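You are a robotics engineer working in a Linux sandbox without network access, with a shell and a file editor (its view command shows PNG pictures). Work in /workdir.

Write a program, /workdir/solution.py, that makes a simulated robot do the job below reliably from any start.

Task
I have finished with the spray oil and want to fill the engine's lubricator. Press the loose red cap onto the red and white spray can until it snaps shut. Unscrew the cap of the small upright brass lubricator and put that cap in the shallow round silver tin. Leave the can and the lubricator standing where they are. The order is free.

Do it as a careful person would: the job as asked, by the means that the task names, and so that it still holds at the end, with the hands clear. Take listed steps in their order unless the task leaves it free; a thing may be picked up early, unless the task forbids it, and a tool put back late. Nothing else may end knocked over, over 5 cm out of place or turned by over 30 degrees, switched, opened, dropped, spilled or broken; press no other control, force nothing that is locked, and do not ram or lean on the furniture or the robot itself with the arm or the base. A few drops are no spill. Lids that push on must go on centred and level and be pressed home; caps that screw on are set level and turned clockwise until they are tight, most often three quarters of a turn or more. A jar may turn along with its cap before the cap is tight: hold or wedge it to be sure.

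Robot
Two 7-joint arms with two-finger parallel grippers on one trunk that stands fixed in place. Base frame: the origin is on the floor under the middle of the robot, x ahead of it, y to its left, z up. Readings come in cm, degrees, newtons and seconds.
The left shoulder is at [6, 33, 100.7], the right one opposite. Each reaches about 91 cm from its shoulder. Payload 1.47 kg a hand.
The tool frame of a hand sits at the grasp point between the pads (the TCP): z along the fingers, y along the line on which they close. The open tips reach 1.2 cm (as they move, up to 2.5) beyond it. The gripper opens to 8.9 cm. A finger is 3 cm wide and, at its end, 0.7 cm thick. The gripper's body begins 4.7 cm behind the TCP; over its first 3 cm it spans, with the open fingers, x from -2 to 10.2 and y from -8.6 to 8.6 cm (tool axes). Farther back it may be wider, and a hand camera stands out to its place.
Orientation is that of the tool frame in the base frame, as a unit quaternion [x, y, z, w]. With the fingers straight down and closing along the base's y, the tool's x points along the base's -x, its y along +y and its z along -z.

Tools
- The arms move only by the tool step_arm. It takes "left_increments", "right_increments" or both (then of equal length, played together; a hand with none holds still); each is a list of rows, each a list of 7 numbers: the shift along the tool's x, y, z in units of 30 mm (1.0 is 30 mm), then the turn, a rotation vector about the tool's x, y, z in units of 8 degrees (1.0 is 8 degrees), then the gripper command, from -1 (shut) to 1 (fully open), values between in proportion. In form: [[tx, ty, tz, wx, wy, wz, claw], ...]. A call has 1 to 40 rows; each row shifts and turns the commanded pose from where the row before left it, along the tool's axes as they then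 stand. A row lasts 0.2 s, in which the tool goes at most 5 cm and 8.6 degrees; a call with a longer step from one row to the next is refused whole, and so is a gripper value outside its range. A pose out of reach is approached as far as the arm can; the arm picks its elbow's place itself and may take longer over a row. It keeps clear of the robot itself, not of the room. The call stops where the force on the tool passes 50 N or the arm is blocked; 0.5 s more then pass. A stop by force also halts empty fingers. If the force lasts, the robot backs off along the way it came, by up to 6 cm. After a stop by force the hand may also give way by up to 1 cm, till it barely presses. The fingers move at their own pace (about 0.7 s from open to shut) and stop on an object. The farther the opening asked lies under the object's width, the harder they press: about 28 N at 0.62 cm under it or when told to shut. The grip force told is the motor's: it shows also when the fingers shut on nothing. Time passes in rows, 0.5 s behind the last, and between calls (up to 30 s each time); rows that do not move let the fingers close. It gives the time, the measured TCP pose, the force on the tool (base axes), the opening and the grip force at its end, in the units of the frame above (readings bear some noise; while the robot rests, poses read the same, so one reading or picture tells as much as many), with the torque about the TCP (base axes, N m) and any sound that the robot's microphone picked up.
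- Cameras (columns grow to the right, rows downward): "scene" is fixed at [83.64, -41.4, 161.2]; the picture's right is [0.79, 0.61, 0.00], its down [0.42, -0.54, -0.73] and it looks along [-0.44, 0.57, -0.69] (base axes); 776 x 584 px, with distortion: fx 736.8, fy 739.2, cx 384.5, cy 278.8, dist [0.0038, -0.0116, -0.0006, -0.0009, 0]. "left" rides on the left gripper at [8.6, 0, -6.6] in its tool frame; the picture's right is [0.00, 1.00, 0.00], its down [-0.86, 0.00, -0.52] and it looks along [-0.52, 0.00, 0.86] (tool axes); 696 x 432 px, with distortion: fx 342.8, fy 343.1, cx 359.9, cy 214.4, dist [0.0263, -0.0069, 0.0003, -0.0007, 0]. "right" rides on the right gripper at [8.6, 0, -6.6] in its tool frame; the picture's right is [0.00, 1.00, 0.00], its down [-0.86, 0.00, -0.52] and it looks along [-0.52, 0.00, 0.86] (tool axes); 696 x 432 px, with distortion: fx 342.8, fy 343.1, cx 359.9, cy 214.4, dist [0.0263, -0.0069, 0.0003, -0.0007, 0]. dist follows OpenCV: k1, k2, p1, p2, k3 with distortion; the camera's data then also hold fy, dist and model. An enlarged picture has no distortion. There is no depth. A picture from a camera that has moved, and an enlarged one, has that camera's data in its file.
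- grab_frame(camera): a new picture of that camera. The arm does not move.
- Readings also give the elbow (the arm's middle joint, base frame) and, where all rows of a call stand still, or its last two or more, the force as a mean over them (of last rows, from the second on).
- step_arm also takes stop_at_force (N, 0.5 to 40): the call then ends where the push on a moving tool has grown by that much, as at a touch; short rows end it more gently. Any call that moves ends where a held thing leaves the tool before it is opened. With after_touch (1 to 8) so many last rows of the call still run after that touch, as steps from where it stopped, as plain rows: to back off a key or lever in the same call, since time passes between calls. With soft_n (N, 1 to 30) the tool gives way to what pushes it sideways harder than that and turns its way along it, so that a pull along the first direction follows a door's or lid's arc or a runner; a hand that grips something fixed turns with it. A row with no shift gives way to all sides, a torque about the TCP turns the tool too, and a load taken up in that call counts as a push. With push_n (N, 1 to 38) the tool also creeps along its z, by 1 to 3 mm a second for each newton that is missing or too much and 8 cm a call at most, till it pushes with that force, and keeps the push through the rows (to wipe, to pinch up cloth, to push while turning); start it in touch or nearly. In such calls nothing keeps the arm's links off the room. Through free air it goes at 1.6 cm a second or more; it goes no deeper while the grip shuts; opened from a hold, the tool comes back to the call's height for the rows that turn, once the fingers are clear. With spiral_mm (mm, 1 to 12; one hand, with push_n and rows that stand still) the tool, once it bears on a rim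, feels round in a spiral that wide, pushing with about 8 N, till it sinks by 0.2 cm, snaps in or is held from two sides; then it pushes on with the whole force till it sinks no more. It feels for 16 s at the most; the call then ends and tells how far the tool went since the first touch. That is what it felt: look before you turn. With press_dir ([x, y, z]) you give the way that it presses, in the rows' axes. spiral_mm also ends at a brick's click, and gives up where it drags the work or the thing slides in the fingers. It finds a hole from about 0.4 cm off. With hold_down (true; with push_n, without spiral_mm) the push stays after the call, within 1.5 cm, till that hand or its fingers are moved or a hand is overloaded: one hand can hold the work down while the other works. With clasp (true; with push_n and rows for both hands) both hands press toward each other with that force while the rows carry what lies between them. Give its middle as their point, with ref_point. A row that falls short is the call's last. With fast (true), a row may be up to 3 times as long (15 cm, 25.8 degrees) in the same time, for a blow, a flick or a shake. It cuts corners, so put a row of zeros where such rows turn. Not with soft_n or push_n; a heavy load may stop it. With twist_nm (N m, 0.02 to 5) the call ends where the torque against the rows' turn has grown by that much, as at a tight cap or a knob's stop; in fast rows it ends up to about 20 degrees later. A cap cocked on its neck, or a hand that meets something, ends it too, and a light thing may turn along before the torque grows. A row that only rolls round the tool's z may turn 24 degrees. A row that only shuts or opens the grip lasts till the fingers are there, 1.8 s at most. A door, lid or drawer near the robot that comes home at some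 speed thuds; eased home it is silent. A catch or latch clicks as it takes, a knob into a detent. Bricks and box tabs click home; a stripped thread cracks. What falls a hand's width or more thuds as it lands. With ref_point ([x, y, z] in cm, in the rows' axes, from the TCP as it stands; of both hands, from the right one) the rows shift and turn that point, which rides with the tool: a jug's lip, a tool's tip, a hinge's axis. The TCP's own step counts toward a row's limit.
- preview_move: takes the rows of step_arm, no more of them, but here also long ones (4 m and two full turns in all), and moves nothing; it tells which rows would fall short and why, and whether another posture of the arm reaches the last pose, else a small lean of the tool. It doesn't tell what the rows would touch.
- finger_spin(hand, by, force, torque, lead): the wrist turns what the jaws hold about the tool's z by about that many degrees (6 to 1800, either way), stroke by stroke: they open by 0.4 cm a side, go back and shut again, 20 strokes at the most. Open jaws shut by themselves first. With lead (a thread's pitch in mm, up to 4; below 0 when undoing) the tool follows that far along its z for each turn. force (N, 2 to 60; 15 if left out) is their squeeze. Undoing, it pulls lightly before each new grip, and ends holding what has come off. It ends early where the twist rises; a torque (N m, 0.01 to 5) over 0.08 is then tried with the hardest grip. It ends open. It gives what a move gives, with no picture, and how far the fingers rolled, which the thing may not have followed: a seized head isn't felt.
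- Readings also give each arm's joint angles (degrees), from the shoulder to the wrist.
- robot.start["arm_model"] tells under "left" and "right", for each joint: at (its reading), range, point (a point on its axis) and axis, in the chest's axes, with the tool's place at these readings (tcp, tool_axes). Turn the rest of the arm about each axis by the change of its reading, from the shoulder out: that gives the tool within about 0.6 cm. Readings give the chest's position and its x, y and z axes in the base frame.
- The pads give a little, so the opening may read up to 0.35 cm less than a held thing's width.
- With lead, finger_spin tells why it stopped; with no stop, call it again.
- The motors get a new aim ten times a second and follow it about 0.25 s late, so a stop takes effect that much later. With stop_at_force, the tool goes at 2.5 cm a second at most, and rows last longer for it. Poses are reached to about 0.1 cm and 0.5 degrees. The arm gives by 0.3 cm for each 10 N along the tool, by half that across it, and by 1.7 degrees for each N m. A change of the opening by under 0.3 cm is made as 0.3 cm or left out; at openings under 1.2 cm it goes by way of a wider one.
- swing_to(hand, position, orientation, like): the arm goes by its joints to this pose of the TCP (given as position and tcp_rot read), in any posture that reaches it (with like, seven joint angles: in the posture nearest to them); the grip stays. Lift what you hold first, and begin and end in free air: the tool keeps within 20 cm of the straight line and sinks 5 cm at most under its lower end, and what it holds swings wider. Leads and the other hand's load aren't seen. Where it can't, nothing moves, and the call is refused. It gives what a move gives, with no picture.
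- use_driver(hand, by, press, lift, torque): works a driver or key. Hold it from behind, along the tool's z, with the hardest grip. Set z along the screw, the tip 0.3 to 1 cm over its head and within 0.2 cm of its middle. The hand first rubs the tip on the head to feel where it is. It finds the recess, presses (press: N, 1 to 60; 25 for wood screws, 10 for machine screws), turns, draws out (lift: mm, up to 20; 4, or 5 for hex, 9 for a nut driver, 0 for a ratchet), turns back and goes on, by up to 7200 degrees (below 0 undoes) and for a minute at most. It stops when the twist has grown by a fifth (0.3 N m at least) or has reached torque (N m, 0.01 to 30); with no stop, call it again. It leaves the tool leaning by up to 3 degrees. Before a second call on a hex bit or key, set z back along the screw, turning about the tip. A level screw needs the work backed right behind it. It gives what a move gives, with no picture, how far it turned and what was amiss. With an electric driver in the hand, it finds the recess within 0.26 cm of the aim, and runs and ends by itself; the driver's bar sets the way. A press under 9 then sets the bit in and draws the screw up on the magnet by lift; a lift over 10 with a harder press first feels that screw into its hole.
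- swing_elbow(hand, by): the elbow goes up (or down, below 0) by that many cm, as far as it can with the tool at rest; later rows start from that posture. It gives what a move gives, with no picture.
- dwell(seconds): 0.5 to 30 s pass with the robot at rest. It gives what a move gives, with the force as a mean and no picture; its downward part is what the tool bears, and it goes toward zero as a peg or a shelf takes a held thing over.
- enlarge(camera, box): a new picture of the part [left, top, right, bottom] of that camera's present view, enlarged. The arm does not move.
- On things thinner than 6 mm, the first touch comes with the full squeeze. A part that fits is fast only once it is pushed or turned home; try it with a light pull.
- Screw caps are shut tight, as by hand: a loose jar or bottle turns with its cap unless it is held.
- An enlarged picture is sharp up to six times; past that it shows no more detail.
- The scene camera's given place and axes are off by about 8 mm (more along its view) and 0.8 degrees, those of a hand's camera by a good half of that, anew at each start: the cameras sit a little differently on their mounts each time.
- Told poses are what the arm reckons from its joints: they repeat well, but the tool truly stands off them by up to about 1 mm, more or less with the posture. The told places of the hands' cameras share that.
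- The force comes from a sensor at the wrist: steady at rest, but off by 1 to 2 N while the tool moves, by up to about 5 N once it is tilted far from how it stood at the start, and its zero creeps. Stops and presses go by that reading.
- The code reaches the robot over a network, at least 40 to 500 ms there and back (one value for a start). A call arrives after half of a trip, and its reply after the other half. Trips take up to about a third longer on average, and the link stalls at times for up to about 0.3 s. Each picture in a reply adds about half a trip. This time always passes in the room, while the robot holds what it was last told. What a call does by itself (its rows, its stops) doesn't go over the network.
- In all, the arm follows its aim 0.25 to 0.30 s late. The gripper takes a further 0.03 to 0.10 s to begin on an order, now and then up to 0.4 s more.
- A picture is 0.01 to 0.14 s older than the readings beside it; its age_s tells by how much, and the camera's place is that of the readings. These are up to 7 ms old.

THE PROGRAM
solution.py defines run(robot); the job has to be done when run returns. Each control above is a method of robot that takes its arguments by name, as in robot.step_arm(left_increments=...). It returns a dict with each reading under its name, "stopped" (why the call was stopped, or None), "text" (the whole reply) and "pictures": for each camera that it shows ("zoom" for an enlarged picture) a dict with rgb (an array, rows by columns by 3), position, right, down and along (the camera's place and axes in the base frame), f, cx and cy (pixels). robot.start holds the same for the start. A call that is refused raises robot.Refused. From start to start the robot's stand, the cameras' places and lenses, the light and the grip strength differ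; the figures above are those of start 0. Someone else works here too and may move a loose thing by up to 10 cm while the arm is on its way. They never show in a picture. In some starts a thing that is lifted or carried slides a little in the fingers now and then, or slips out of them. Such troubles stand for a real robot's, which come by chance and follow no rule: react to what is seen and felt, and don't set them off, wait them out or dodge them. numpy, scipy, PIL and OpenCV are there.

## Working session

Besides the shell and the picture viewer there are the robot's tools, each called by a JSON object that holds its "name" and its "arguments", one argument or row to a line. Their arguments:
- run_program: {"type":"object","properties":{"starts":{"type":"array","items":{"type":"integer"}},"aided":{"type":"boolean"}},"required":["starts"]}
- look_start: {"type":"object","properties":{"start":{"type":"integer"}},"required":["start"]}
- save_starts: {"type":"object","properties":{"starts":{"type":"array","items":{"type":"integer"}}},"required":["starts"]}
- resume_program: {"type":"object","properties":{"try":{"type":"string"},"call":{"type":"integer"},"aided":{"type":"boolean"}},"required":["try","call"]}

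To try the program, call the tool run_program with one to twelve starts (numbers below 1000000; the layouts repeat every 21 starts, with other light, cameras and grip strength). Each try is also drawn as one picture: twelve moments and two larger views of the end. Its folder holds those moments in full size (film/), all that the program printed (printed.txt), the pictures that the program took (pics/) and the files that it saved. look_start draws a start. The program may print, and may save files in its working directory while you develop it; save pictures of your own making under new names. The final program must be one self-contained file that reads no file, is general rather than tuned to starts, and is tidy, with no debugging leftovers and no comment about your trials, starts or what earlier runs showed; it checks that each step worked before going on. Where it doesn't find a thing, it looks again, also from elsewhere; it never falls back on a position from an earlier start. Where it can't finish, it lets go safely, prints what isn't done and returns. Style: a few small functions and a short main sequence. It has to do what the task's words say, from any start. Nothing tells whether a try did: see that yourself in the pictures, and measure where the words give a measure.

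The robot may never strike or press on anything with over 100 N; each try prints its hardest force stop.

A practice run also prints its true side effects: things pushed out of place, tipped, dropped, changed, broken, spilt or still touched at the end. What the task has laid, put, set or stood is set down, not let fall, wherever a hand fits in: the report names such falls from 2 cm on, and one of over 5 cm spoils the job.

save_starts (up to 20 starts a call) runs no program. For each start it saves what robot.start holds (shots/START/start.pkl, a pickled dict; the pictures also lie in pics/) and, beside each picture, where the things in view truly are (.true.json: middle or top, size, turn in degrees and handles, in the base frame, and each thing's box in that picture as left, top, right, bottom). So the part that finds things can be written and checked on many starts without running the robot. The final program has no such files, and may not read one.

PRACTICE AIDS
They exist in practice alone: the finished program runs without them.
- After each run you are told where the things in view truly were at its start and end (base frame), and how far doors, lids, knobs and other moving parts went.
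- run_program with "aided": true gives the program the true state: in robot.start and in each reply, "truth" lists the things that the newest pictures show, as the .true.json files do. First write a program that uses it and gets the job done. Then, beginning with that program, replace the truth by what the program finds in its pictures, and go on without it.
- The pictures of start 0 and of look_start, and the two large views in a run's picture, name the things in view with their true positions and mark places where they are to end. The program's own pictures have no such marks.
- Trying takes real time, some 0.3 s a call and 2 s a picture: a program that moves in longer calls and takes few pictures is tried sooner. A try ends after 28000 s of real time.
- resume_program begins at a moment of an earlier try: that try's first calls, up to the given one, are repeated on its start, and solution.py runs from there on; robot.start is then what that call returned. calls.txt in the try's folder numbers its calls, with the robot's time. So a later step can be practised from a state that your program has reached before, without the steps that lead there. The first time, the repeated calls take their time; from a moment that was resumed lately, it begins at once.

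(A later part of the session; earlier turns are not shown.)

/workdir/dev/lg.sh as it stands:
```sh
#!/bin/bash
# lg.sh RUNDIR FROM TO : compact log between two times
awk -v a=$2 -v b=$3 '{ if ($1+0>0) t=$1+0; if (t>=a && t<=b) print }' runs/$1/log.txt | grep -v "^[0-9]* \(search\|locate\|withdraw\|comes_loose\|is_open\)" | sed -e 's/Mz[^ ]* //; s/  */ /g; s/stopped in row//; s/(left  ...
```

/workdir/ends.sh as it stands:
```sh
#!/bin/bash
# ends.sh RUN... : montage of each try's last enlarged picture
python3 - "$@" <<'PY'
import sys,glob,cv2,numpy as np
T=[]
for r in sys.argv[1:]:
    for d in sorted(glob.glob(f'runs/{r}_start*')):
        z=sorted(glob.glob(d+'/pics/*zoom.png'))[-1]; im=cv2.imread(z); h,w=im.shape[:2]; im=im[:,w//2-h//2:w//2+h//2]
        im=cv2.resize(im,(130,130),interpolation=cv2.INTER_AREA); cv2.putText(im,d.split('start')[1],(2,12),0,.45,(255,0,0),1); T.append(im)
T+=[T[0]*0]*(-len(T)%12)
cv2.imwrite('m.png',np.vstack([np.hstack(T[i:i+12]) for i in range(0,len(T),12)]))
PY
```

{"name": "run_program", "arguments": {
  "starts": [114,115,116,117,118,119,120,121,122,123,124,125]
}}

```text
start 114: the program ran to its end; ended at 332 s after 238 calls; force stops 0; side effects: none; picture: runs/063_start114/film.png
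truly, at the start (base frame, cm): penetrating oil can middle [57.5, -5.0, 96.1], turned -90.0 degrees; brass lubricator middle [57.5, 14.4, 89.7], turned -90.0 degrees; lid middle [59.0, -17.0, 90.3], turned -90.0 degrees; lubricator cap middle [57.5, 15.0, 91.8], turned -90.0 degrees
truly, at the end (base frame, cm): penetrating oil can middle [57.5, -5.0, 96.1], turned -90.0 degrees; brass lubricator middle [57.9, 14.6, 89.7], turned -97.0 degrees; lid middle [57.5, -5.0, 103.3], turned -91.0 degrees; 5 BA spanner middle [70.0, -38.0, 88.1], turned -20.0 degrees; 7 BA spanner middle [70.5, -41.5, 88.1], turned -8.0 degrees; lubricator cap middle [69.4, 21.3, 88.6], turned -4.0 degrees; brass pump eccentric middle [71.0, -23.6, 89.0], turned 60.0 degrees; pump strap cap middle [71.0, -23.5, 88.4], turned -124.0 degrees; nut tin middle [69.7, 21.0, 88.8], turned -89.0 degrees; second big end nut middle [73.9, 33.3, 88.9], turned -76.0 degrees

start 115: the program ran to its end; ended at 382 s after 234 calls; force stops 0; side effects: none; picture: runs/063_start115/film.png
truly, at the start (base frame, cm): penetrating oil can middle [57.5, 0.0, 96.1], turned -90.0 degrees; brass lubricator middle [57.5, 19.4, 89.7], turned -90.0 degrees; lubricator cap middle [57.5, 20.0, 91.8], turned -90.0 degrees
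truly, at the end (base frame, cm): penetrating oil can middle [57.5, 0.0, 96.1], turned -90.0 degrees; brass lubricator middle [57.5, 19.6, 89.7], turned -96.0 degrees; lid middle [57.5, 0.0, 103.3], turned -91.0 degrees; lubricator cap middle [69.5, 26.2, 88.6], turned -7.0 degrees; 5 BA spanner middle [70.0, -33.0, 88.1], turned -20.0 degrees; nut tin middle [69.7, 25.9, 88.8], turned -90.0 degrees; 7 BA spanner middle [70.5, -36.5, 88.1], turned -8.0 degrees; oil brush middle [60.5, -58.5, 88.5], turned -78.0 degrees; second big end nut middle [73.9, 38.3, 88.9], turned -76.0 degrees

start 116: the program ran to its end; ended at 319 s after 232 calls; force stops 0; side effects: none; picture: runs/063_start116/film.png
truly, at the start (base frame, cm): penetrating oil can middle [62.5, -5.0, 96.1], turned -90.0 degrees; brass lubricator middle [62.5, 14.4, 89.7], turned -90.0 degrees; lubricator cap middle [62.5, 15.0, 91.8], turned -90.0 degrees; lid middle [64.0, -17.0, 90.3], turned -90.0 degrees
truly, at the end (base frame, cm): penetrating oil can middle [62.6, -4.9, 96.1], turned -90.0 degrees; brass lubricator middle [62.6, 14.5, 89.7], turned -97.0 degrees; lid middle [62.6, -4.9, 103.3], turned -90.0 degrees

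start 117: the program ran to its end; ended at 372 s after 236 calls; force stops 0; side effects: none; picture: runs/063_start117/film.png
truly, at the start (base frame, cm): penetrating oil can middle [57.5, 0.0, 96.1], turned -90.0 degrees; brass lubricator middle [57.5, 19.4, 89.7], turned -90.0 degrees; lid middle [59.0, -12.0, 90.3], turned -90.0 degrees; lubricator cap middle [57.5, 20.0, 91.8], turned -90.0 degrees
truly, at the end (base frame, cm): penetrating oil can middle [57.5, 0.1, 96.1], turned -91.0 degrees; brass lubricator middle [57.6, 19.7, 89.7], turned -96.0 degrees; lid middle [57.5, 0.1, 103.3], turned -91.0 degrees; lubricator cap middle [69.0, 26.3, 88.6], turned -9.0 degrees; 5 BA spanner middle [70.0, -33.0, 88.1], turned -20.0 degrees; nut tin middle [69.6, 25.9, 88.8], turned -89.0 degrees; 7 BA spanner middle [70.5, -36.5, 88.1], turned -8.0 degrees; oil brush middle [60.5, -58.5, 88.5], turned -78.0 degrees; second big end nut middle [73.9, 38.3, 88.9], turned -76.0 degrees
truly, parts that move: pump strap liner turns from 0 (shut) to 360 (open) degrees: 0 at the start, 0 to 0 on the way, 0 at the end

start 118: the program ran to its end; ended at 327 s after 253 calls; force stops 0; side effects: none; picture: runs/063_start118/film.png
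truly, at the start (base frame, cm): penetrating oil can middle [62.5, -5.0, 96.1], turned -90.0 degrees; brass lubricator middle [62.5, 14.4, 89.7], turned -90.0 degrees; lid middle [64.0, -17.0, 90.3], turned -90.0 degrees
truly, at the end (base frame, cm): penetrating oil can middle [62.5, -5.0, 96.1], turned -90.0 degrees; brass lubricator middle [62.4, 14.7, 89.7], turned -96.0 degrees; lid middle [62.5, -5.0, 103.3], turned -91.0 degrees

start 119: the program ran to its end; ended at 342 s after 238 calls; force stops 0; side effects: none; picture: runs/063_start119/film.png
truly, at the start (base frame, cm): penetrating oil can middle [57.5, 0.0, 96.1], turned -90.0 degrees; brass lubricator middle [57.5, 19.4, 89.7], turned -90.0 degrees; lubricator cap middle [57.5, 20.0, 91.8], turned -90.0 degrees
truly, at the end (base frame, cm): penetrating oil can middle [57.5, 0.0, 96.1], turned -90.0 degrees; brass lubricator middle [57.5, 19.6, 89.7], turned -96.0 degrees; lid middle [57.5, 0.0, 103.3], turned -91.0 degrees; lubricator cap middle [69.1, 26.4, 88.6], turned -7.0 degrees; 5 BA spanner middle [70.0, -33.0, 88.1], turned -20.0 degrees; nut tin middle [69.6, 26.0, 88.8], turned -89.0 degrees; 7 BA spanner middle [70.5, -36.5, 88.1], turned -8.0 degrees; oil brush middle [60.5, -58.5, 88.5], turned -78.0 degrees; second big end nut middle [73.9, 38.3, 88.9], turned -76.0 degrees

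start 120: the program ran to its end; ended at 311 s after 237 calls; force stops 0; side effects: none; picture: runs/063_start120/film.png
truly, at the start (base frame, cm): penetrating oil can middle [62.5, -5.0, 96.1], turned -90.0 degrees; brass lubricator middle [62.5, 14.4, 89.7], turned -90.0 degrees; lubricator cap middle [62.5, 15.0, 91.8], turned -90.0 degrees
truly, at the end (base frame, cm): penetrating oil can middle [62.5, -5.0, 96.1], turned -90.0 degrees; brass lubricator middle [62.6, 14.5, 89.7], turned -96.0 degrees; lid middle [62.5, -5.0, 103.3], turned -91.0 degrees

start 121: the program ran to its end; ended at 423 s after 264 calls; force stops 0; side effects: none; picture: runs/063_start121/film.png
truly, at the start (base frame, cm): penetrating oil can middle [62.5, -5.0, 96.1], turned -90.0 degrees; brass lubricator middle [62.5, 14.4, 89.7], turned -90.0 degrees; lubricator cap middle [62.5, 15.0, 91.8], turned -90.0 degrees
truly, at the end (base frame, cm): penetrating oil can middle [62.5, -4.9, 96.1], turned -89.0 degrees; brass lubricator middle [62.8, 14.5, 89.7], turned -95.0 degrees; lid middle [62.5, -4.9, 103.3], turned -91.0 degrees
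truly, parts that move: pump strap liner turns from 0 (shut) to 360 (open) degrees: 0 at the start, 0 to 0 on the way, 0 at the end
Trouble: a thing has slipped out of the fingers

start 122: the program ran to its end; ended at 365 s after 242 calls; force stops 0; side effects: none; picture: runs/063_start122/film.png
truly, at the start (base frame, cm): penetrating oil can middle [62.5, -5.0, 96.1], turned -90.0 degrees; brass lubricator middle [62.5, 14.4, 89.7], turned -90.0 degrees; lid middle [64.0, -17.0, 90.3], turned -90.0 degrees; lubricator cap middle [62.5, 15.0, 91.8], turned -90.0 degrees
truly, at the end (base frame, cm): penetrating oil can middle [62.5, -5.0, 96.1], turned -90.0 degrees; brass lubricator middle [62.6, 14.5, 89.7], turned -97.0 degrees; lid middle [62.5, -5.0, 103.3], turned -91.0 degrees

start 123: the program ran to its end; ended at 350 s after 236 calls; force stops 0; side effects: none; picture: runs/063_start123/film.png
truly, at the start (base frame, cm): penetrating oil can middle [62.5, -5.0, 96.1], turned -90.0 degrees; brass lubricator middle [62.5, 14.4, 89.7], turned -90.0 degrees; lubricator cap middle [62.5, 15.0, 91.8], turned -90.0 degrees; lid middle [64.0, -17.0, 90.3], turned -90.0 degrees
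truly, at the end (base frame, cm): penetrating oil can middle [62.5, -5.0, 96.1], turned -90.0 degrees; brass lubricator middle [62.5, 14.5, 89.7], turned -96.0 degrees; lid middle [62.5, -5.0, 103.3], turned -91.0 degrees
truly, parts that move: pump strap liner turns from 0 (shut) to 360 (open) degrees: 0 at the start, 0 to 0 on the way, 0 at the end

start 124: the program ran to its end; ended at 397 s after 239 calls; force stops 0; side effects: none; picture: runs/063_start124/film.png
truly, at the start (base frame, cm): penetrating oil can middle [62.5, -5.0, 96.1], turned -90.0 degrees; brass lubricator middle [62.5, 14.4, 89.7], turned -90.0 degrees; lid middle [64.0, -17.0, 90.3], turned -90.0 degrees
truly, at the end (base frame, cm): penetrating oil can middle [62.5, -5.0, 96.1], turned -90.0 degrees; brass lubricator middle [62.6, 14.6, 89.7], turned -96.0 degrees; lid middle [62.5, -5.0, 103.3], turned -90.0 degrees

start 125: the program ran to its end; ended at 394 s after 237 calls; force stops 0; side effects: none; picture: runs/063_start125/film.png
truly, at the start (base frame, cm): penetrating oil can middle [62.5, -5.0, 96.1], turned -90.0 degrees; brass lubricator middle [62.5, 14.4, 89.7], turned -90.0 degrees; lid middle [64.0, -17.0, 90.3], turned -90.0 degrees; lubricator cap middle [62.5, 15.0, 91.8], turned -90.0 degrees
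truly, at the end (base frame, cm): penetrating oil can middle [62.5, -5.0, 96.1], turned -90.0 degrees; brass lubricator middle [62.5, 14.7, 89.7], turned -96.0 degrees; lid middle [62.5, -5.0, 103.3], turned -91.0 degrees
```

```bash
cd /workdir && ./ends.sh 063; grep -c snap runs/063_*/log.txt | head -20; grep -n "slipped\|left the tool" runs/063_start121/log.txt | cut -c1-200
```

```text
runs/063_start114/log.txt:22
runs/063_start115/log.txt:21
runs/063_start116/log.txt:22
runs/063_start117/log.txt:22
runs/063_start118/log.txt:22
runs/063_start119/log.txt:22
runs/063_start120/log.txt:21
runs/063_start121/log.txt:21
runs/063_start122/log.txt:22
runs/063_start123/log.txt:22
runs/063_start124/log.txt:22
runs/063_start125/log.txt:22
29:55 pick_up_red_cap r n6 [ 64.14 -16.99 105.54] [-125.  110.] F[0.3, -0.1, 0.1] Mz0.02 g0.0 J126 STOP stopped in row 5 (right hand): the held thing left the tool;  
```

View /workdir/m.png

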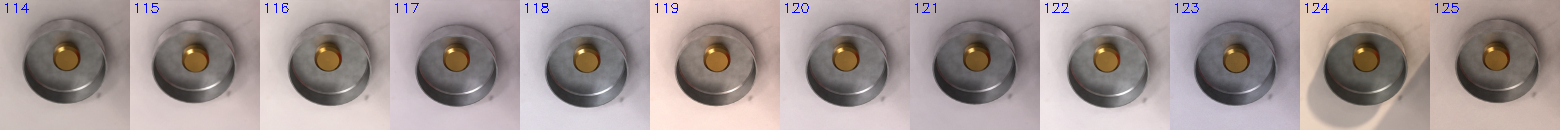

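{"name": "run_program", "arguments": {
  "starts": [126,127,128,129,130,131,132,133,134,135,136,137]
}}

```text
start 126: the program ran to its end; ended at 364 s after 265 calls; force stops 0; side effects: none; picture: runs/064_start126/film.png
truly, at the start (base frame, cm): penetrating oil can middle [57.5, -5.0, 96.1], turned -90.0 degrees; brass lubricator middle [57.5, 14.4, 89.7], turned -90.0 degrees; lubricator cap middle [57.5, 15.0, 91.8], turned -90.0 degrees; lid middle [59.0, -17.0, 90.3], turned -90.0 degrees
truly, at the end (base frame, cm): penetrating oil can middle [57.6, -5.0, 96.1], turned -91.0 degrees; brass lubricator middle [57.5, 14.8, 89.7], turned -96.0 degrees; lid middle [57.6, -5.0, 103.3], turned -113.0 degrees; 5 BA spanner middle [70.0, -38.0, 88.1], turned -20.0 degrees; lubricator cap middle [68.9, 21.4, 88.6], turned -6.0 degrees; 7 BA spanner middle [70.5, -41.5, 88.1], turned -8.0 degrees; nut tin middle [69.5, 21.0, 88.8], turned -90.0 degrees; brass pump eccentric middle [71.0, -23.6, 89.0], turned 60.0 degrees; pump strap cap middle [71.0, -23.5, 88.4], turned -124.0 degrees; second big end nut middle [73.9, 33.3, 88.9], turned -76.0 degrees
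Trouble: a thing has slipped out of the fingers

start 127: the program ran to its end; ended at 339 s after 234 calls; force stops 0; side effects: none; picture: runs/064_start127/film.png
truly, at the start (base frame, cm): penetrating oil can middle [57.5, 0.0, 96.1], turned -90.0 degrees; brass lubricator middle [57.5, 19.4, 89.7], turned -90.0 degrees; lubricator cap middle [57.5, 20.0, 91.8], turned -90.0 degrees; lid middle [59.0, -12.0, 90.3], turned -90.0 degrees
truly, at the end (base frame, cm): penetrating oil can middle [57.5, 0.0, 96.1], turned -90.0 degrees; brass lubricator middle [57.8, 19.3, 89.7], turned -96.0 degrees; lid middle [57.5, 0.0, 103.3], turned -91.0 degrees; lubricator cap middle [69.3, 25.9, 88.6], turned -7.0 degrees; 5 BA spanner middle [70.0, -33.0, 88.1], turned -20.0 degrees; nut tin middle [69.6, 25.7, 88.8], turned -92.0 degrees; 7 BA spanner middle [70.5, -36.5, 88.1], turned -8.0 degrees; oil brush middle [60.5, -58.5, 88.5], turned -78.0 degrees; second big end nut middle [73.9, 38.3, 88.9], turned -76.0 degrees

start 128: the program ran to its end; ended at 392 s after 238 calls; force stops 0; side effects: none; picture: runs/064_start128/film.png
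truly, at the start (base frame, cm): penetrating oil can middle [62.5, -5.0, 96.1], turned -90.0 degrees; brass lubricator middle [62.5, 14.4, 89.7], turned -90.0 degrees; lubricator cap middle [62.5, 15.0, 91.8], turned -90.0 degrees; lid middle [64.0, -17.0, 90.3], turned -90.0 degrees
truly, at the end (base frame, cm): penetrating oil can middle [62.5, -5.0, 96.1], turned -90.0 degrees; brass lubricator middle [62.5, 14.7, 89.7], turned -96.0 degrees; lid middle [62.5, -5.0, 103.3], turned -91.0 degrees

start 129: the program ran to its end; ended at 326 s after 239 calls; force stops 0; side effects: none; picture: runs/064_start129/film.png
truly, at the start (base frame, cm): penetrating oil can middle [57.5, -5.0, 96.1], turned -90.0 degrees; brass lubricator middle [57.5, 14.4, 89.7], turned -90.0 degrees; lid middle [59.0, -17.0, 90.3], turned -90.0 degrees; lubricator cap middle [57.5, 15.0, 91.8], turned -90.0 degrees
truly, at the end (base frame, cm): penetrating oil can middle [57.4, -5.1, 96.1], turned -90.0 degrees; brass lubricator middle [57.9, 14.5, 89.7], turned -95.0 degrees; lid middle [57.4, -5.1, 103.3], turned -91.0 degrees; 5 BA spanner middle [70.0, -38.0, 88.1], turned -20.0 degrees; 7 BA spanner middle [70.5, -41.5, 88.1], turned -8.0 degrees; lubricator cap middle [69.5, 21.0, 88.6], turned -4.0 degrees; brass pump eccentric middle [71.0, -23.6, 89.0], turned 60.0 degrees; pump strap cap middle [71.0, -23.5, 88.4], turned -124.0 degrees; nut tin middle [69.8, 20.7, 88.8], turned -90.0 degrees; second big end nut middle [73.9, 33.3, 88.9], turned -76.0 degrees

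start 130: the program ran to its end; ended at 333 s after 236 calls; force stops 0; side effects: none; picture: runs/064_start130/film.png
truly, at the start (base frame, cm): penetrating oil can middle [57.5, 0.0, 96.1], turned -90.0 degrees; brass lubricator middle [57.5, 19.4, 89.7], turned -90.0 degrees; lid middle [59.0, -12.0, 90.3], turned -90.0 degrees; lubricator cap middle [57.5, 20.0, 91.8], turned -90.0 degrees
truly, at the end (base frame, cm): penetrating oil can middle [57.6, 0.0, 96.1], turned -90.0 degrees; brass lubricator middle [57.6, 19.4, 89.7], turned -97.0 degrees; lid middle [57.6, 0.0, 103.3], turned -91.0 degrees; lubricator cap middle [69.5, 26.3, 88.6], turned -5.0 degrees; 5 BA spanner middle [70.0, -33.0, 88.1], turned -20.0 degrees; nut tin middle [69.7, 26.0, 88.8], turned -90.0 degrees; 7 BA spanner middle [70.5, -36.5, 88.1], turned -8.0 degrees; oil brush middle [60.5, -58.5, 88.5], turned -78.0 degrees; second big end nut middle [73.9, 38.3, 88.9], turned -76.0 degrees

start 131: the program ran to its end; ended at 309 s after 237 calls; force stops 0; side effects: none; picture: runs/064_start131/film.png
truly, at the start (base frame, cm): penetrating oil can middle [62.5, -5.0, 96.1], turned -90.0 degrees; brass lubricator middle [62.5, 14.4, 89.7], turned -90.0 degrees; lubricator cap middle [62.5, 15.0, 91.8], turned -90.0 degrees
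truly, at the end (base frame, cm): penetrating oil can middle [62.4, -5.1, 96.1], turned -90.0 degrees; brass lubricator middle [62.9, 14.4, 89.7], turned -96.0 degrees; lid middle [62.4, -5.1, 103.3], turned -91.0 degrees

start 132: the program ran to its end; ended at 327 s after 238 calls; force stops 0; side effects: none; picture: runs/064_start132/film.png
truly, at the start (base frame, cm): penetrating oil can middle [57.5, -5.0, 96.1], turned -90.0 degrees; brass lubricator middle [57.5, 14.4, 89.7], turned -90.0 degrees; lubricator cap middle [57.5, 15.0, 91.8], turned -90.0 degrees; lid middle [59.0, -17.0, 90.3], turned -90.0 degrees
truly, at the end (base frame, cm): penetrating oil can middle [57.5, -5.0, 96.1], turned -90.0 degrees; brass lubricator middle [57.3, 14.9, 89.7], turned -97.0 degrees; lid middle [57.5, -5.0, 103.3], turned -90.0 degrees; 5 BA spanner middle [70.0, -38.0, 88.1], turned -20.0 degrees; lubricator cap middle [68.9, 21.4, 88.6], turned -3.0 degrees; 7 BA spanner middle [70.5, -41.5, 88.1], turned -8.0 degrees; nut tin middle [69.5, 21.0, 88.8], turned -90.0 degrees; brass pump eccentric middle [71.0, -23.6, 89.0], turned 60.0 degrees; pump strap cap middle [71.0, -23.5, 88.4], turned -124.0 degrees; second big end nut middle [73.9, 33.3, 88.9], turned -76.0 degrees

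start 133: the program ran to its end; ended at 306 s after 238 calls; force stops 0; side effects: none; picture: runs/064_start133/film.png
truly, at the start (base frame, cm): penetrating oil can middle [57.5, 0.0, 96.1], turned -90.0 degrees; brass lubricator middle [57.5, 19.4, 89.7], turned -90.0 degrees; lubricator cap middle [57.5, 20.0, 91.8], turned -90.0 degrees; lid middle [59.0, -12.0, 90.3], turned -90.0 degrees
truly, at the end (base frame, cm): penetrating oil can middle [57.4, -0.2, 96.1], turned -90.0 degrees; brass lubricator middle [57.4, 19.7, 89.7], turned -95.0 degrees; lid middle [57.4, -0.2, 103.3], turned -91.0 degrees; lubricator cap middle [69.0, 26.3, 88.6], turned -4.0 degrees; 5 BA spanner middle [70.0, -33.0, 88.1], turned -20.0 degrees; nut tin middle [69.5, 25.9, 88.8], turned -90.0 degrees; 7 BA spanner middle [70.5, -36.5, 88.1], turned -8.0 degrees; oil brush middle [60.5, -58.5, 88.5], turned -78.0 degrees; second big end nut middle [73.9, 38.3, 88.9], turned -76.0 degrees

start 134: the program ran to its end; ended at 339 s after 238 calls; force stops 0; side effects: none; picture: runs/064_start134/film.png
truly, at the start (base frame, cm): penetrating oil can middle [62.5, -5.0, 96.1], turned -90.0 degrees; brass lubricator middle [62.5, 14.4, 89.7], turned -90.0 degrees; lubricator cap middle [62.5, 15.0, 91.8], turned -90.0 degrees; lid middle [64.0, -17.0, 90.3], turned -90.0 degrees
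truly, at the end (base frame, cm): penetrating oil can middle [62.5, -5.0, 96.1], turned -90.0 degrees; brass lubricator middle [62.8, 14.5, 89.7], turned -99.0 degrees; lid middle [62.5, -5.0, 103.3], turned -91.0 degrees

start 135: the program ran to its end; ended at 638 s after 398 calls; force stops 0; side effects: none; picture: runs/064_start135/film.png
truly, at the start (base frame, cm): penetrating oil can middle [57.5, -5.0, 96.1], turned -90.0 degrees; brass lubricator middle [57.5, 14.4, 89.7], turned -90.0 degrees; lubricator cap middle [57.5, 15.0, 91.8], turned -90.0 degrees; lid middle [59.0, -17.0, 90.3], turned -90.0 degrees
truly, at the end (base frame, cm): penetrating oil can middle [57.5, -5.0, 96.1], turned -89.0 degrees; brass lubricator middle [57.5, 14.7, 89.7], turned -97.0 degrees; lid middle [57.5, -5.0, 103.3], turned -47.0 degrees; 5 BA spanner middle [70.0, -38.0, 88.1], turned -20.0 degrees; lubricator cap middle [68.9, 20.9, 88.6], turned -3.0 degrees; 7 BA spanner middle [70.5, -41.5, 88.1], turned -8.0 degrees; nut tin middle [69.5, 20.7, 88.8], turned -92.0 degrees; brass pump eccentric middle [71.0, -23.6, 89.0], turned 60.0 degrees; pump strap cap middle [71.0, -23.5, 88.4], turned -124.0 degrees; second big end nut middle [73.9, 33.3, 88.9], turned -76.0 degrees
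truly, parts that move: pump strap liner turns from 0 (shut) to 360 (open) degrees: 0 at the start, 0 to 0 on the way, 0 at the end
Trouble: a thing has slipped out of the fingers
Trouble: the red cap is not seen on the can
Trouble: the red cap is not seen on the can
Trouble: the red cap is not seen on the can

start 136: the program ran to its end; ended at 301 s after 237 calls; force stops 0; side effects: none; picture: runs/064_start136/film.png
truly, at the start (base frame, cm): penetrating oil can middle [57.5, 0.0, 96.1], turned -90.0 degrees; brass lubricator middle [57.5, 19.4, 89.7], turned -90.0 degrees; lubricator cap middle [57.5, 20.0, 91.8], turned -90.0 degrees; lid middle [59.0, -12.0, 90.3], turned -90.0 degrees
truly, at the end (base frame, cm): penetrating oil can middle [57.5, 0.0, 96.1], turned -90.0 degrees; brass lubricator middle [57.5, 19.6, 89.7], turned -98.0 degrees; lid middle [57.5, 0.0, 103.3], turned -91.0 degrees; lubricator cap middle [69.0, 26.3, 88.6], turned -7.0 degrees; 5 BA spanner middle [70.0, -33.0, 88.1], turned -20.0 degrees; nut tin middle [69.5, 25.9, 88.8], turned -90.0 degrees; 7 BA spanner middle [70.5, -36.5, 88.1], turned -8.0 degrees; oil brush middle [60.5, -58.5, 88.5], turned -78.0 degrees; second big end nut middle [73.9, 38.3, 88.9], turned -76.0 degrees

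start 137: the program ran to its end; ended at 359 s after 238 calls; force stops 0; side effects: none; picture: runs/064_start137/film.png
truly, at the start (base frame, cm): penetrating oil can middle [62.5, -5.0, 96.1], turned -90.0 degrees; brass lubricator middle [62.5, 14.4, 89.7], turned -90.0 degrees; lubricator cap middle [62.5, 15.0, 91.8], turned -90.0 degrees
truly, at the end (base frame, cm): penetrating oil can middle [62.5, -4.9, 96.1], turned -90.0 degrees; brass lubricator middle [62.7, 14.6, 89.7], turned -96.0 degrees; lid middle [62.5, -4.9, 103.3], turned -90.0 degrees
```

```bash
cd /workdir && ./ends.sh 064; cp m.png m2.png; W=130 dev/lg.sh 064_start135 45 400 | head -70; grep -n "measure red" runs/064_start135/log.txt | cut -c1-140
```

```text
46 pick_up_red_cap r n20 [ 58.91 -17.04 91.42] [-125. 110.] F[0.4, -0.2, 0.1] g8.88 J116 
48 pick_up_red_cap r n1 [ 58.9 -17.03 91.46] [-125. 110.] F[0.1, 0.0, 0.4] g5.84 J116 
50 pick_up_red_cap r n6 [ 58.98 -17.06 111.04] [-125. 110.] F[0.2, -0.2, -0.5] g0.0 J131 STOP  6 : the held thing left the tool;  
 measure spray can [1.0, 0.38] True [57.56 -4.87 87.98] 215 misfit 0.001
 measure spray can [1.0] True [57.51 -4.93 87.98] -1 misfit 0.009
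 measure spray can [1.0, 0.36] True [57.57 -4.84 87.98] -25 misfit 0.004
 measure spray can [1.0] True [57.48 -4.95 87.98] 69 misfit 0.009
 measure spray can [1.0, 0.36] True [57.58 -4.83 87.98] 71 misfit 0.001
 measure spray can [1.0] True [57.52 -4.93 87.98] 72 misfit 0.003
 measure spray can [1.0, 0.41] True [57.57 -4.86 87.98] 215 misfit 0.002
 measure red cap [1.0] True [ 47.54 -33.34 87.98] 215 misfit 0.009
 measure spray can [1.0] True [57.5 -4.93 87.98] 1 misfit 0.009
 measure red cap [1.0] True [ 47.66 -33.37 87.98] -1 misfit 0.003
250 pick_up_red_cap r n1 [ 44.15 -38.15 110.99] [-125. 110.] F[0.2, -0.3, -0.3] g8.88 J104  
251 pick_up_red_cap r n2 [ 47.74 -33.4 110.96] [-125. 110.] F[0.0, -0.9, -0.2] g8.88 J111  
253 pick_up_red_cap r n5 [ 47.56 -33.33 96.54] [-125. 110.] F[0.4, -0.5, -0.1] g8.88 J103  
258 pick_up_red_cap r n21 [ 47.83 -33.36 91.39] [-125. 110.] F[0.2, -0.7, -0.2] g8.88 J99  
261 pick_up_red_cap r n1 [ 47.83 -33.35 91.48] [-125. 110.] F[0.3, -1.4, 2.3] g5.84 J99  
263 pick_up_red_cap r n6 [ 47.8 -33.32 110.87] [-125. 110.] F[0.4, -0.6, -0.3] g5.84 J111  
264 set_down r n5 [ 57.58 -22.82 110.83] [-125. 110.] F[0.0, -0.7, -0.3] g5.84 J125  
266 set_down r n5 [ 57.4 -23.02 93.97] [-125. 110.] F[0.0, -0.3, -0.2] g5.84 J117  
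270 set_down r n24 [ 57.48 -23.02 91.32] [-125. 110.] F[0.2, -0.6, 0.0] g5.84 J116 STOP  13 : the force on the tool change  
271 set_down r n1 [ 57.48 -23.02 91.32] [-125. 110.] F[0.3, -0.7, -0.3] g7.85 J116  
 measure red cap [1.0] True [ 57.16 -23.42 87.98] 72 misfit 0.008
276 turn_over r n1 [ 54.24 -27.61 111.03] [-125. 110.] F[0.0, -0.7, -0.6] g7.85 J[-8, -8, 7, 107, 19, 71, 119]  
283 turn_over r n32 [ 39.97 -34.01 117.96] [75. 90.] F[0.4, -0.2, -0.4] g7.89 J[5, -23, -5, 104, -2, 99, -75]  
285 turn_over r n7 [ 57.26 -23.52 111.06] [75. 60.] F[-0.2, -0.1, -0.1] g7.89 J[8, 0, -10, 99, 30, 75, -83]  
287 turn_over r n6 [ 57.04 -23.74 96.34] [75. 23.] F[0.1, 0.0, -0.3] g7.89 J[0, 12, -14, 122, 76, 76, -131]  
292 turn_over r n24 [ 57.08 -23.62 90.3 ] [75. 23.] F[0.0, 0.1, -0.4] g7.85 J[-1, 19, -13, 122, 79, 74, -139]  
294 turn_over r n1 [ 57.09 -23.64 90.35] [75. 23.] F[-0.2, 0.0, -0.2] g5.84 J[-1, 19, -13, 122, 79, 74, -139]  
295 turn_over r n1 [ 57.04 -23.61 92.79] [75. 23.] F[0.0, 0.1, -1.0] g5.84 J[-1, 16, -13, 122, 78, 75, -136]  
299 turn_over r n13 [ 57.31 -23.33 93.18] [ 75. 109.] F[-0.1, -0.5, -0.5] g5.84 J[28, 20, -12, 98, -13, 74, -53]  
301 turn_over r n20 [ 57.22 -23.34 91.74] [ 74. 110.] F[0.3, -0.7, 0.6] g5.84 J[28, 21, -12, 98, -13, 72, -53] STOP  8 : the force
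302 turn_over r n1 [ 57.21 -23.33 91.74] [ 75. 110.] F[0.1, -0.9, 0.1] g8.05 J[28, 21, -12, 98, -13, 72, -53]  
303 turn_over r n2 [ 57.22 -23.31 97.69] [ 75. 110.] F[0.1, -0.5, -0.6] g8.05 J[28, 18, -11, 92, -13, 81, -55]  
306 turn_over r n13 [ 57.11 -23.8 97.48] [75. 23.] F[-0.3, 0.3, -0.7] g8.05 J[1, 11, -15, 121, 75, 76, -130]  
312 turn_over r n25 [ 57.15 -23.69 91.46] [75. 23.] F[0.1, 0.0, -0.4] g8.05 J[0, 18, -14, 122, 79, 75, -137]  
314 turn_over r n1 [ 57.14 -23.66 91.44] [75. 23.] F[0.0, -0.3, -0.6] g5.84 J[0, 18, -14, 122, 79, 75, -137]  
315 turn_over r n1 [ 57.12 -23.65 93.86] [75. 23.] F[0.0, 0.1, -1.0] g5.84 J[1, 15, -14, 122, 78, 75, -134]  
318 turn_over r n11 [ 57.25 -23.47 93.31] [75. 95.] F[0.2, -0.7, -0.6] g5.84 J[24, 13, -12, 106, -2, 63, -62]  
320 turn_over r n20 [ 57.21 -23.39 91.75] [75. 95.] F[0.0, -0.5, 0.1] g5.84 J[24, 14, -12, 108, -2, 61, -62] STOP  8 : the force o
321 turn_over r n1 [ 57.2 -23.39 91.75] [75. 95.] F[0.1, -0.6, -0.4] g8.05 J[24, 14, -12, 108, -2, 61, -62]  
322 turn_over r n2 [ 57.13 -23.37 97.72] [75. 95.] F[0.0, -0.4, -0.8] g8.05 J[23, 11, -12, 101, -2, 70, -63]  
 measure red cap [1.0] True [ 57.16 -23.34 87.98] 136 misfit 0.006
337 pick_up_red_cap r n1 [ 53.81 -28.18 111. ] [-125. 110.] F[-0.1, -0.8, -0.4] g8.84 J117  
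338 pick_up_red_cap r n2 [ 57.25 -23.36 111.03] [-125. 110.] F[0.4, -0.8, -0.2] g8.84 J124  
340 pick_up_red_cap r n5 [ 57.08 -23.25 96.47] [-125. 110.] F[0.0, -0.7, -0.2] g8.84 J118  
345 pick_up_red_cap r n20 [ 57.22 -23.52 91.51] [-125. 110.] F[0.1, -0.4, -0.2] g8.84 J116  
347 pick_up_red_cap r n1 [ 57.27 -23.52 91.68] [-125. 110.] F[-0.5, -0.7, 2.2] g5.87 J115  
349 pick_up_red_cap r n6 [ 57.29 -23.54 110.87] [-125. 110.] F[0.4, -0.6, -0.4] g5.84 J124  
352 put_red_cap_on r n6 [ 57.51 -4.84 110.98] [-125. 110.] F[0.5, -0.6, -0.2] g5.84 J150  
353 put_red_cap_on r n1 [ 57.43 -4.98 108.49] [-125. 110.] F[0.1, -0.6, -0.6] g6.2 J148  
357 put_red_cap_on r n23 [ 57.47 -4.98 104.7 ] [-125. 110.] F[0.0, -1.1, 0.2] g6.53 J148 STOP  18 : the force on the tool change  
359 put_red_cap_on r n17 [ 57.61 -4.9 104.52] [-125. 110.] F[0.1, -1.5, -1.3] g6.47 J148 STOP  9 : the force on the tool changed  
360 put_red_cap_on r n1 [ 57.49 -4.9 104.54] [-125. 110.] F[0.2, -0.6, -0.5] g8.88 J148  
 measure spray can [1.0] True [57.51 -4.92 87.98] 1 misfit 0.005
 measure tin [0.98] True [69.6 21.64 88. ] 0 misfit 0.005
 measure lubricator [1.0] True [57.3 15.62 88.44] 270 misfit 0.010
 measure lubricator [1.0] True [57.31 15.49 88.32] 270 misfit 0.009
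 measure lubricator [1.0] True [57.15 15.56 88.31] 270 misfit 0.011
 measure lubricator [1.0] True [56.76 14.59 88.29] 269 misfit 0.008
 measure lubricator [1.0] True [57.44 14.34 88.25] 270 misfit 0.012
 measure lubricator [1.0] True [57.85 15.19 88.33] 270 misfit 0.010
 CAL [57.35 14.96 87.86] 269.62964603321825 [-0.45 -0.56 0.16 -0.17 -0.19 0.03] 0.017300585126512537
 measure tin [0.98] True [69.42 20.89 87.86] 0 misfit 0.017
8:   measure red cap [1.0] True [ 59.06 -17.72  86.8 ] 5 misfit 0.010
10:   measure red cap [1.0] True [ 59.15 -17.78  86.99] -80 misfit 0.011
12:   measure red cap [1.0] True [ 58.28 -17.34  87.19] 106 misfit 0.008
14:   measure red cap [1.0] True [ 58.96 -16.14  87.23] 152 misfit 0.008
16:   measure red cap [1.0] True [ 59.6  -16.58  87.22] 282 misfit 0.008
18:   measure red cap [1.0] True [ 59.68 -17.28  87.1 ] -19 misfit 0.009
23:   measure red cap [1.0] True [ 58.97 -16.98  87.98] 8 misfit 0.011
99:   measure red cap [1.0] True [ 47.54 -33.34  87.98] 215 misfit 0.009
106:   measure red cap [1.0] True [ 47.66 -33.37  87.98] -1 misfit 0.003
119:   measure red cap [1.0] True [ 57.16 -23.42  87.98] 72 misfit 0.008
143:   measure red cap [1.0] True [ 57.16 -23.34  87.98] 136 misfit 0.006
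```

View /workdir/runs/064_start135/film.png

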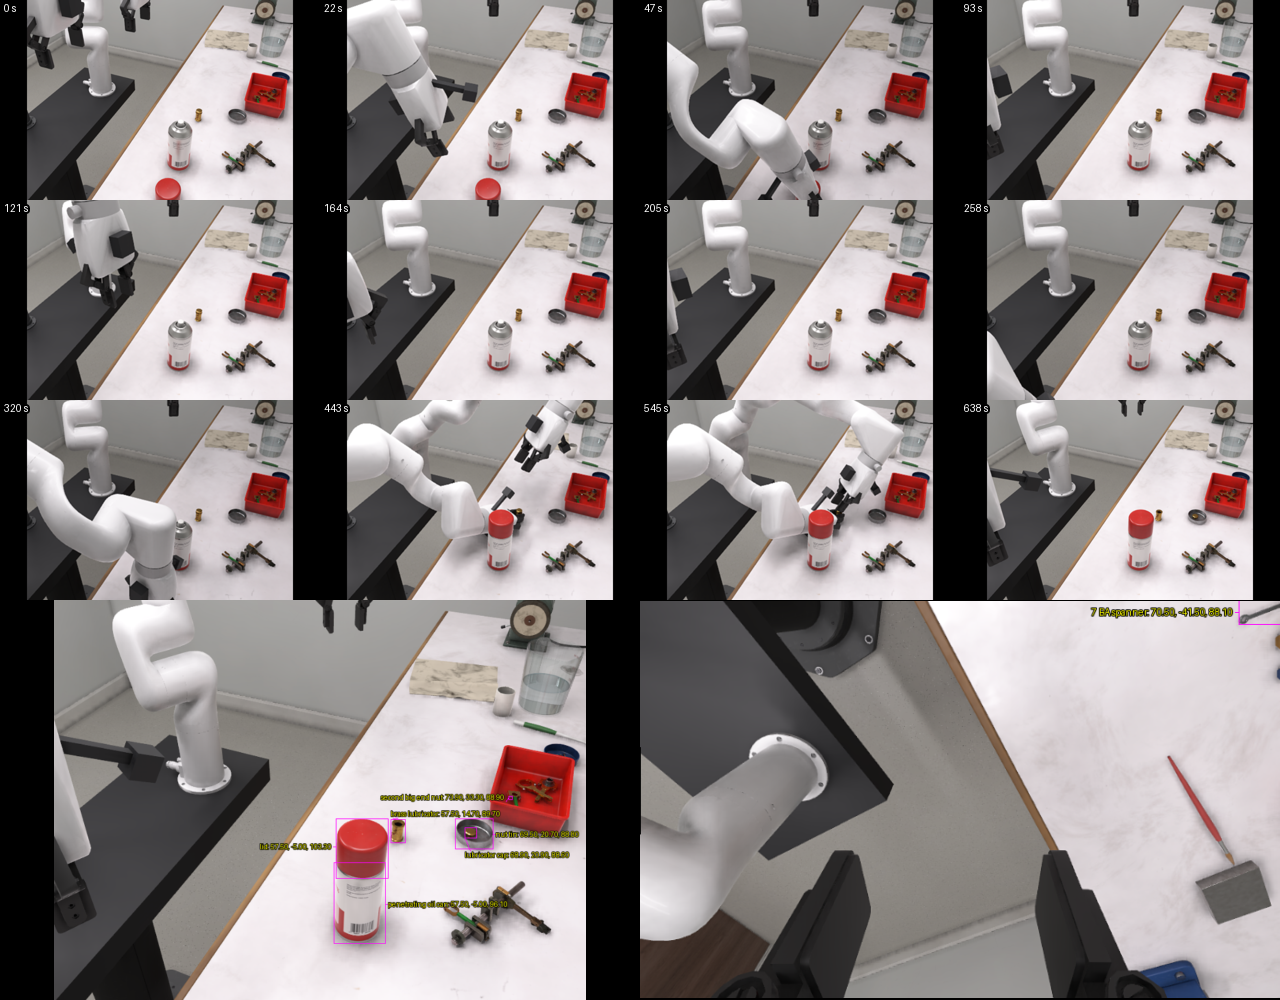

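View /workdir/m2.png

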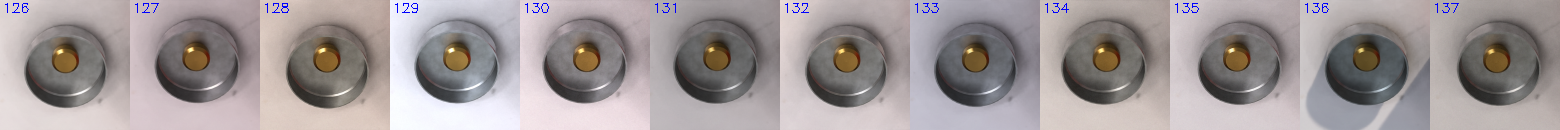

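```bash
cd /workdir && for d in runs/*; do if [ -f $d/printed.txt ] && grep -q "slipped" $d/printed.txt; then echo "$(basename $d): slips $(grep -c slipped $d/printed.txt) | $(grep 'Not done' $d/printed.txt | cut -c11-40 | tr '\n' ';') | $(grep Trouble $d/printed.txt | grep -v slipped | sort | uniq -c | sort -rn | head -2 | cut -c6-70 | tr '\n' ';')"; fi; done; cat dev/x6.py
```

```text
015_start0: slips 1 | open_the_lubricator: what the ; | 
020_start15: slips 1 |  | 
027_start50: slips 1 | the lubricator's cap is not in; |  5 Trouble: the tin is not to be seen;
029_start54: slips 1 |  | 
041_start3: slips 1 |  |  1 Trouble: injected;
041_start9: slips 1 | the red cap is not snapped ont; |  4 Trouble: the red cap cannot be measured; 1 Trouble: injected;
042_start27: slips 3 |  | 
048_start6: slips 3 |  | 
052_start11: slips 1 | the red cap is not snapped ont; |  7 Trouble: the red cap is not seen on the can; 2 Trouble: injected;
052_start3: slips 2 | the lubricator's cap is not in; |  4 Trouble: the tin is not to be seen; 2 Trouble: injected;
057_start10: slips 1 | the lubricator's cap is not in; |  7 Trouble: the left fingers did not touch down where they should;
058_start6: slips 1 | the red cap is not snapped ont; |  7 Trouble: the red cap is not seen on the can;
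062_start10: slips 1 |  | 
063_start121: slips 1 |  | 
064_start126: slips 1 |  | 
064_start135: slips 1 |  |  3 Trouble: the red cap is not seen on the can;

import zlib
_play = Arm.play
_left = {}
SEED = 2
def _play2(s, rows, **o):
    if s.refuge and s.side not in _left:
        rng = np.random.default_rng(zlib.crc32(str(s.cast).encode()) + SEED)
        _left[s.side] = rng.uniform(0, 33 if s.side == "right" else 14) if s.side in SIDES else 1e9
    if s.refuge and _left[s.side] > 0 and not o:
        for i, r in enumerate(rows):
            _left[s.side] -= 3 * np.linalg.norm(r[:3])
            if _left[s.side] <= 0:
                claw = 2 * (7.4 if s.side == "right" else 2.7) / OPEN - 1
                rows = [list(r) for r in rows[:i + 3]]
                for r in rows[max(i - 2, 0):]: r[6] = claw
                s.readings.update(s.robot.step_arm(**{f"{s.side}_increments": rows}))
                s.refuge = None
                s.robot.dwell(seconds=2)
                T = {t['name']: t for c in (s.side, "scene") for t in s.robot.grab_frame(camera=c)["truth"]}
                t = T.get("lid" if s.side == "right" else "lubricator cap")
                print(s.side, s.point().round(), t and (t['centre'], t['tilt']))
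                raise Trouble("injected")
    return _play(s, rows, **o)
Arm.play = _play2
SIDES = ("left", "right")
```

```bash
cd /workdir && for d in runs/*; do if [ -f $d/printed.txt ] && grep -q "injected" $d/printed.txt; then echo "$(basename $d): $(grep '^right' $d/printed.txt | head -1 | cut -c7-70) | $(grep '^left' $d/printed.txt | head -1| cut -c6-70) | $(grep 'Not done' $d/printed.txt | cut -c15-25 | tr '\n' ';')"; fi; done | sed 's/  */ /g'
```

```text
026_start2: | | 
026_start4: | | 
026_start6: | | 
034_start0: | | 
034_start1: | | red cap is ;
034_start2: | | 
034_start4: | | 
034_start5: | | red cap is ;
035_start1: | | 
035_start5: | | 
035_start7: | | 
035_start8: | | 
039_start0: [ 58. -8. 111.] ([58.9, -16.6, 90.3], 0) | [ 68. 21. 100.] ([58.9, 24.1, 88.3], 180) | 
039_start1: [ 58. -3. 111.] ([60.6, -11.6, 90.3], 0) | [58. 20. 98.] ([57.6, 20.1, 91.9], 0) | 
039_start2: [ 64. -17. 101.] ([64.0, -17.0, 90.3], 0) | [74. 21. 97.] None | lubricator';
039_start3: [ 59. -17. 111.] ([58.9, -17.3, 90.3], 0) | [57. 15. 98.] ([57.5, 15.2, 91.9], 0) | 
039_start4: [ 59. -12. 101.] ([59.0, -11.9, 90.3], 0) | [69. 26. 97.] ([67.6, 28.3, 89.1], 90) | 
039_start5: [ 63. -5. 111.] ([46.4, -10.4, 90.3], 180) | [ 71. 21. 100.] ([60.7, 21.6, 88.5], 180) | red cap is ;
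039_start6: [ 58. -5. 111.] ([58.6, -13.6, 90.3], 180) | [58. 15. 98.] ([57.6, 15.1, 91.9], 1) | red cap is ;
039_start7: [ 59. -12. 105.] ([59.0, -12.0, 90.3], 0) | [70. 26. 97.] ([68.3, 26.6, 88.6], 175) | lubricator';
039_start8: [ 63. -5. 111.] ([61.2, -23.0, 90.3], 0) | [75. 21. 97.] ([74.2, 20.7, 88.6], 0) | 
039_start9: [ 57. -5. 109.] ([58.5, -3.3, 103.3], 28) | [69. 21. 97.] ([63.5, 28.6, 88.4], 180) | red cap is ;
041_start0: | [71. 19. 95.] ([60.2, 26.2, 88.5], 180) | 
041_start1: | [62. 27. 94.] ([57.8, 20.6, 92.0], 1) | lubricator';
041_start2: | [74. 21. 94.] ([79.0, 18.0, 88.3], 180) | 
041_start3: | [61. 22. 94.] ([57.5, 15.3, 91.9], 0) | 
041_start4: | [73. 24. 94.] ([68.4, 27.4, 88.6], 176) | 
041_start5: | [74. 20. 95.] ([66.7, 26.8, 88.5], 180) | 
041_start6: | [61. 22. 94.] ([57.6, 15.2, 91.9], 0) | 
041_start7: | [73. 24. 94.] ([67.4, 25.9, 88.6], 176) | 
041_start8: | [78. 18. 94.] ([72.3, 20.8, 89.1], 103) | 
041_start9: | [73. 18. 94.] ([68.1, 22.3, 88.6], 176) | red cap is ;
052_start0: [ 59. -17. 104.] ([59.0, -16.9, 90.3], 0) | [61. 17. 95.] ([57.9, 15.1, 91.9], 0) | lubricator';
052_start1: [ 57. -0. 111.] ([50.3, -11.5, 91.2], 90) | [61. 22. 95.] ([57.5, 20.1, 91.9], 1) | red cap is ;
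052_start10: [ 59. -12. 104.] ([59.0, -11.9, 90.3], 0) | [70. 26. 93.] ([65.2, 24.2, 88.4], 180) | lubricator';
052_start11: [ 63. -5. 111.] None | [74. 21. 93.] ([65.6, 21.2, 88.5], 180) | red cap is ;
052_start2: [ 62. -5. 111.] ([47.8, -14.9, 90.3], 180) | [74. 21. 93.] ([66.3, 26.1, 88.5], 0) | 
052_start3: [ 59. -17. 108.] ([58.9, -17.0, 90.3], 0) | [61. 17. 95.] ([69.1, 15.6, 88.5], 180) | lubricator';
052_start4: [ 59. -12. 101.] ([59.0, -11.9, 90.3], 0) | [69. 26. 93.] ([60.4, 29.0, 88.5], 0) | 
052_start5: [ 63. -5. 111.] ([56.6, -11.0, 90.3], 0) | [62. 15. 97.] ([62.6, 15.2, 91.8], 0) | lubricator';
052_start6: [ 58. -8. 111.] ([58.8, -16.8, 90.3], 0) | [63. 18. 95.] ([57.6, 15.4, 91.9], 1) | lubricator';
052_start7: [ 59. -12. 111.] ([59.2, -12.2, 90.3], 0) | [64. 24. 95.] ([58.3, 20.8, 91.9], 0) | 
052_start8: [ 64. -17. 111.] ([64.0, -16.8, 90.3], 0) | [68. 18. 95.] ([62.7, 15.0, 92.0], 1) | 
052_start9: [ 58. -5. 111.] ([59.1, -16.9, 90.3], 0) | [65. 19. 94.] ([58.3, 18.5, 88.5], 0) | 
```

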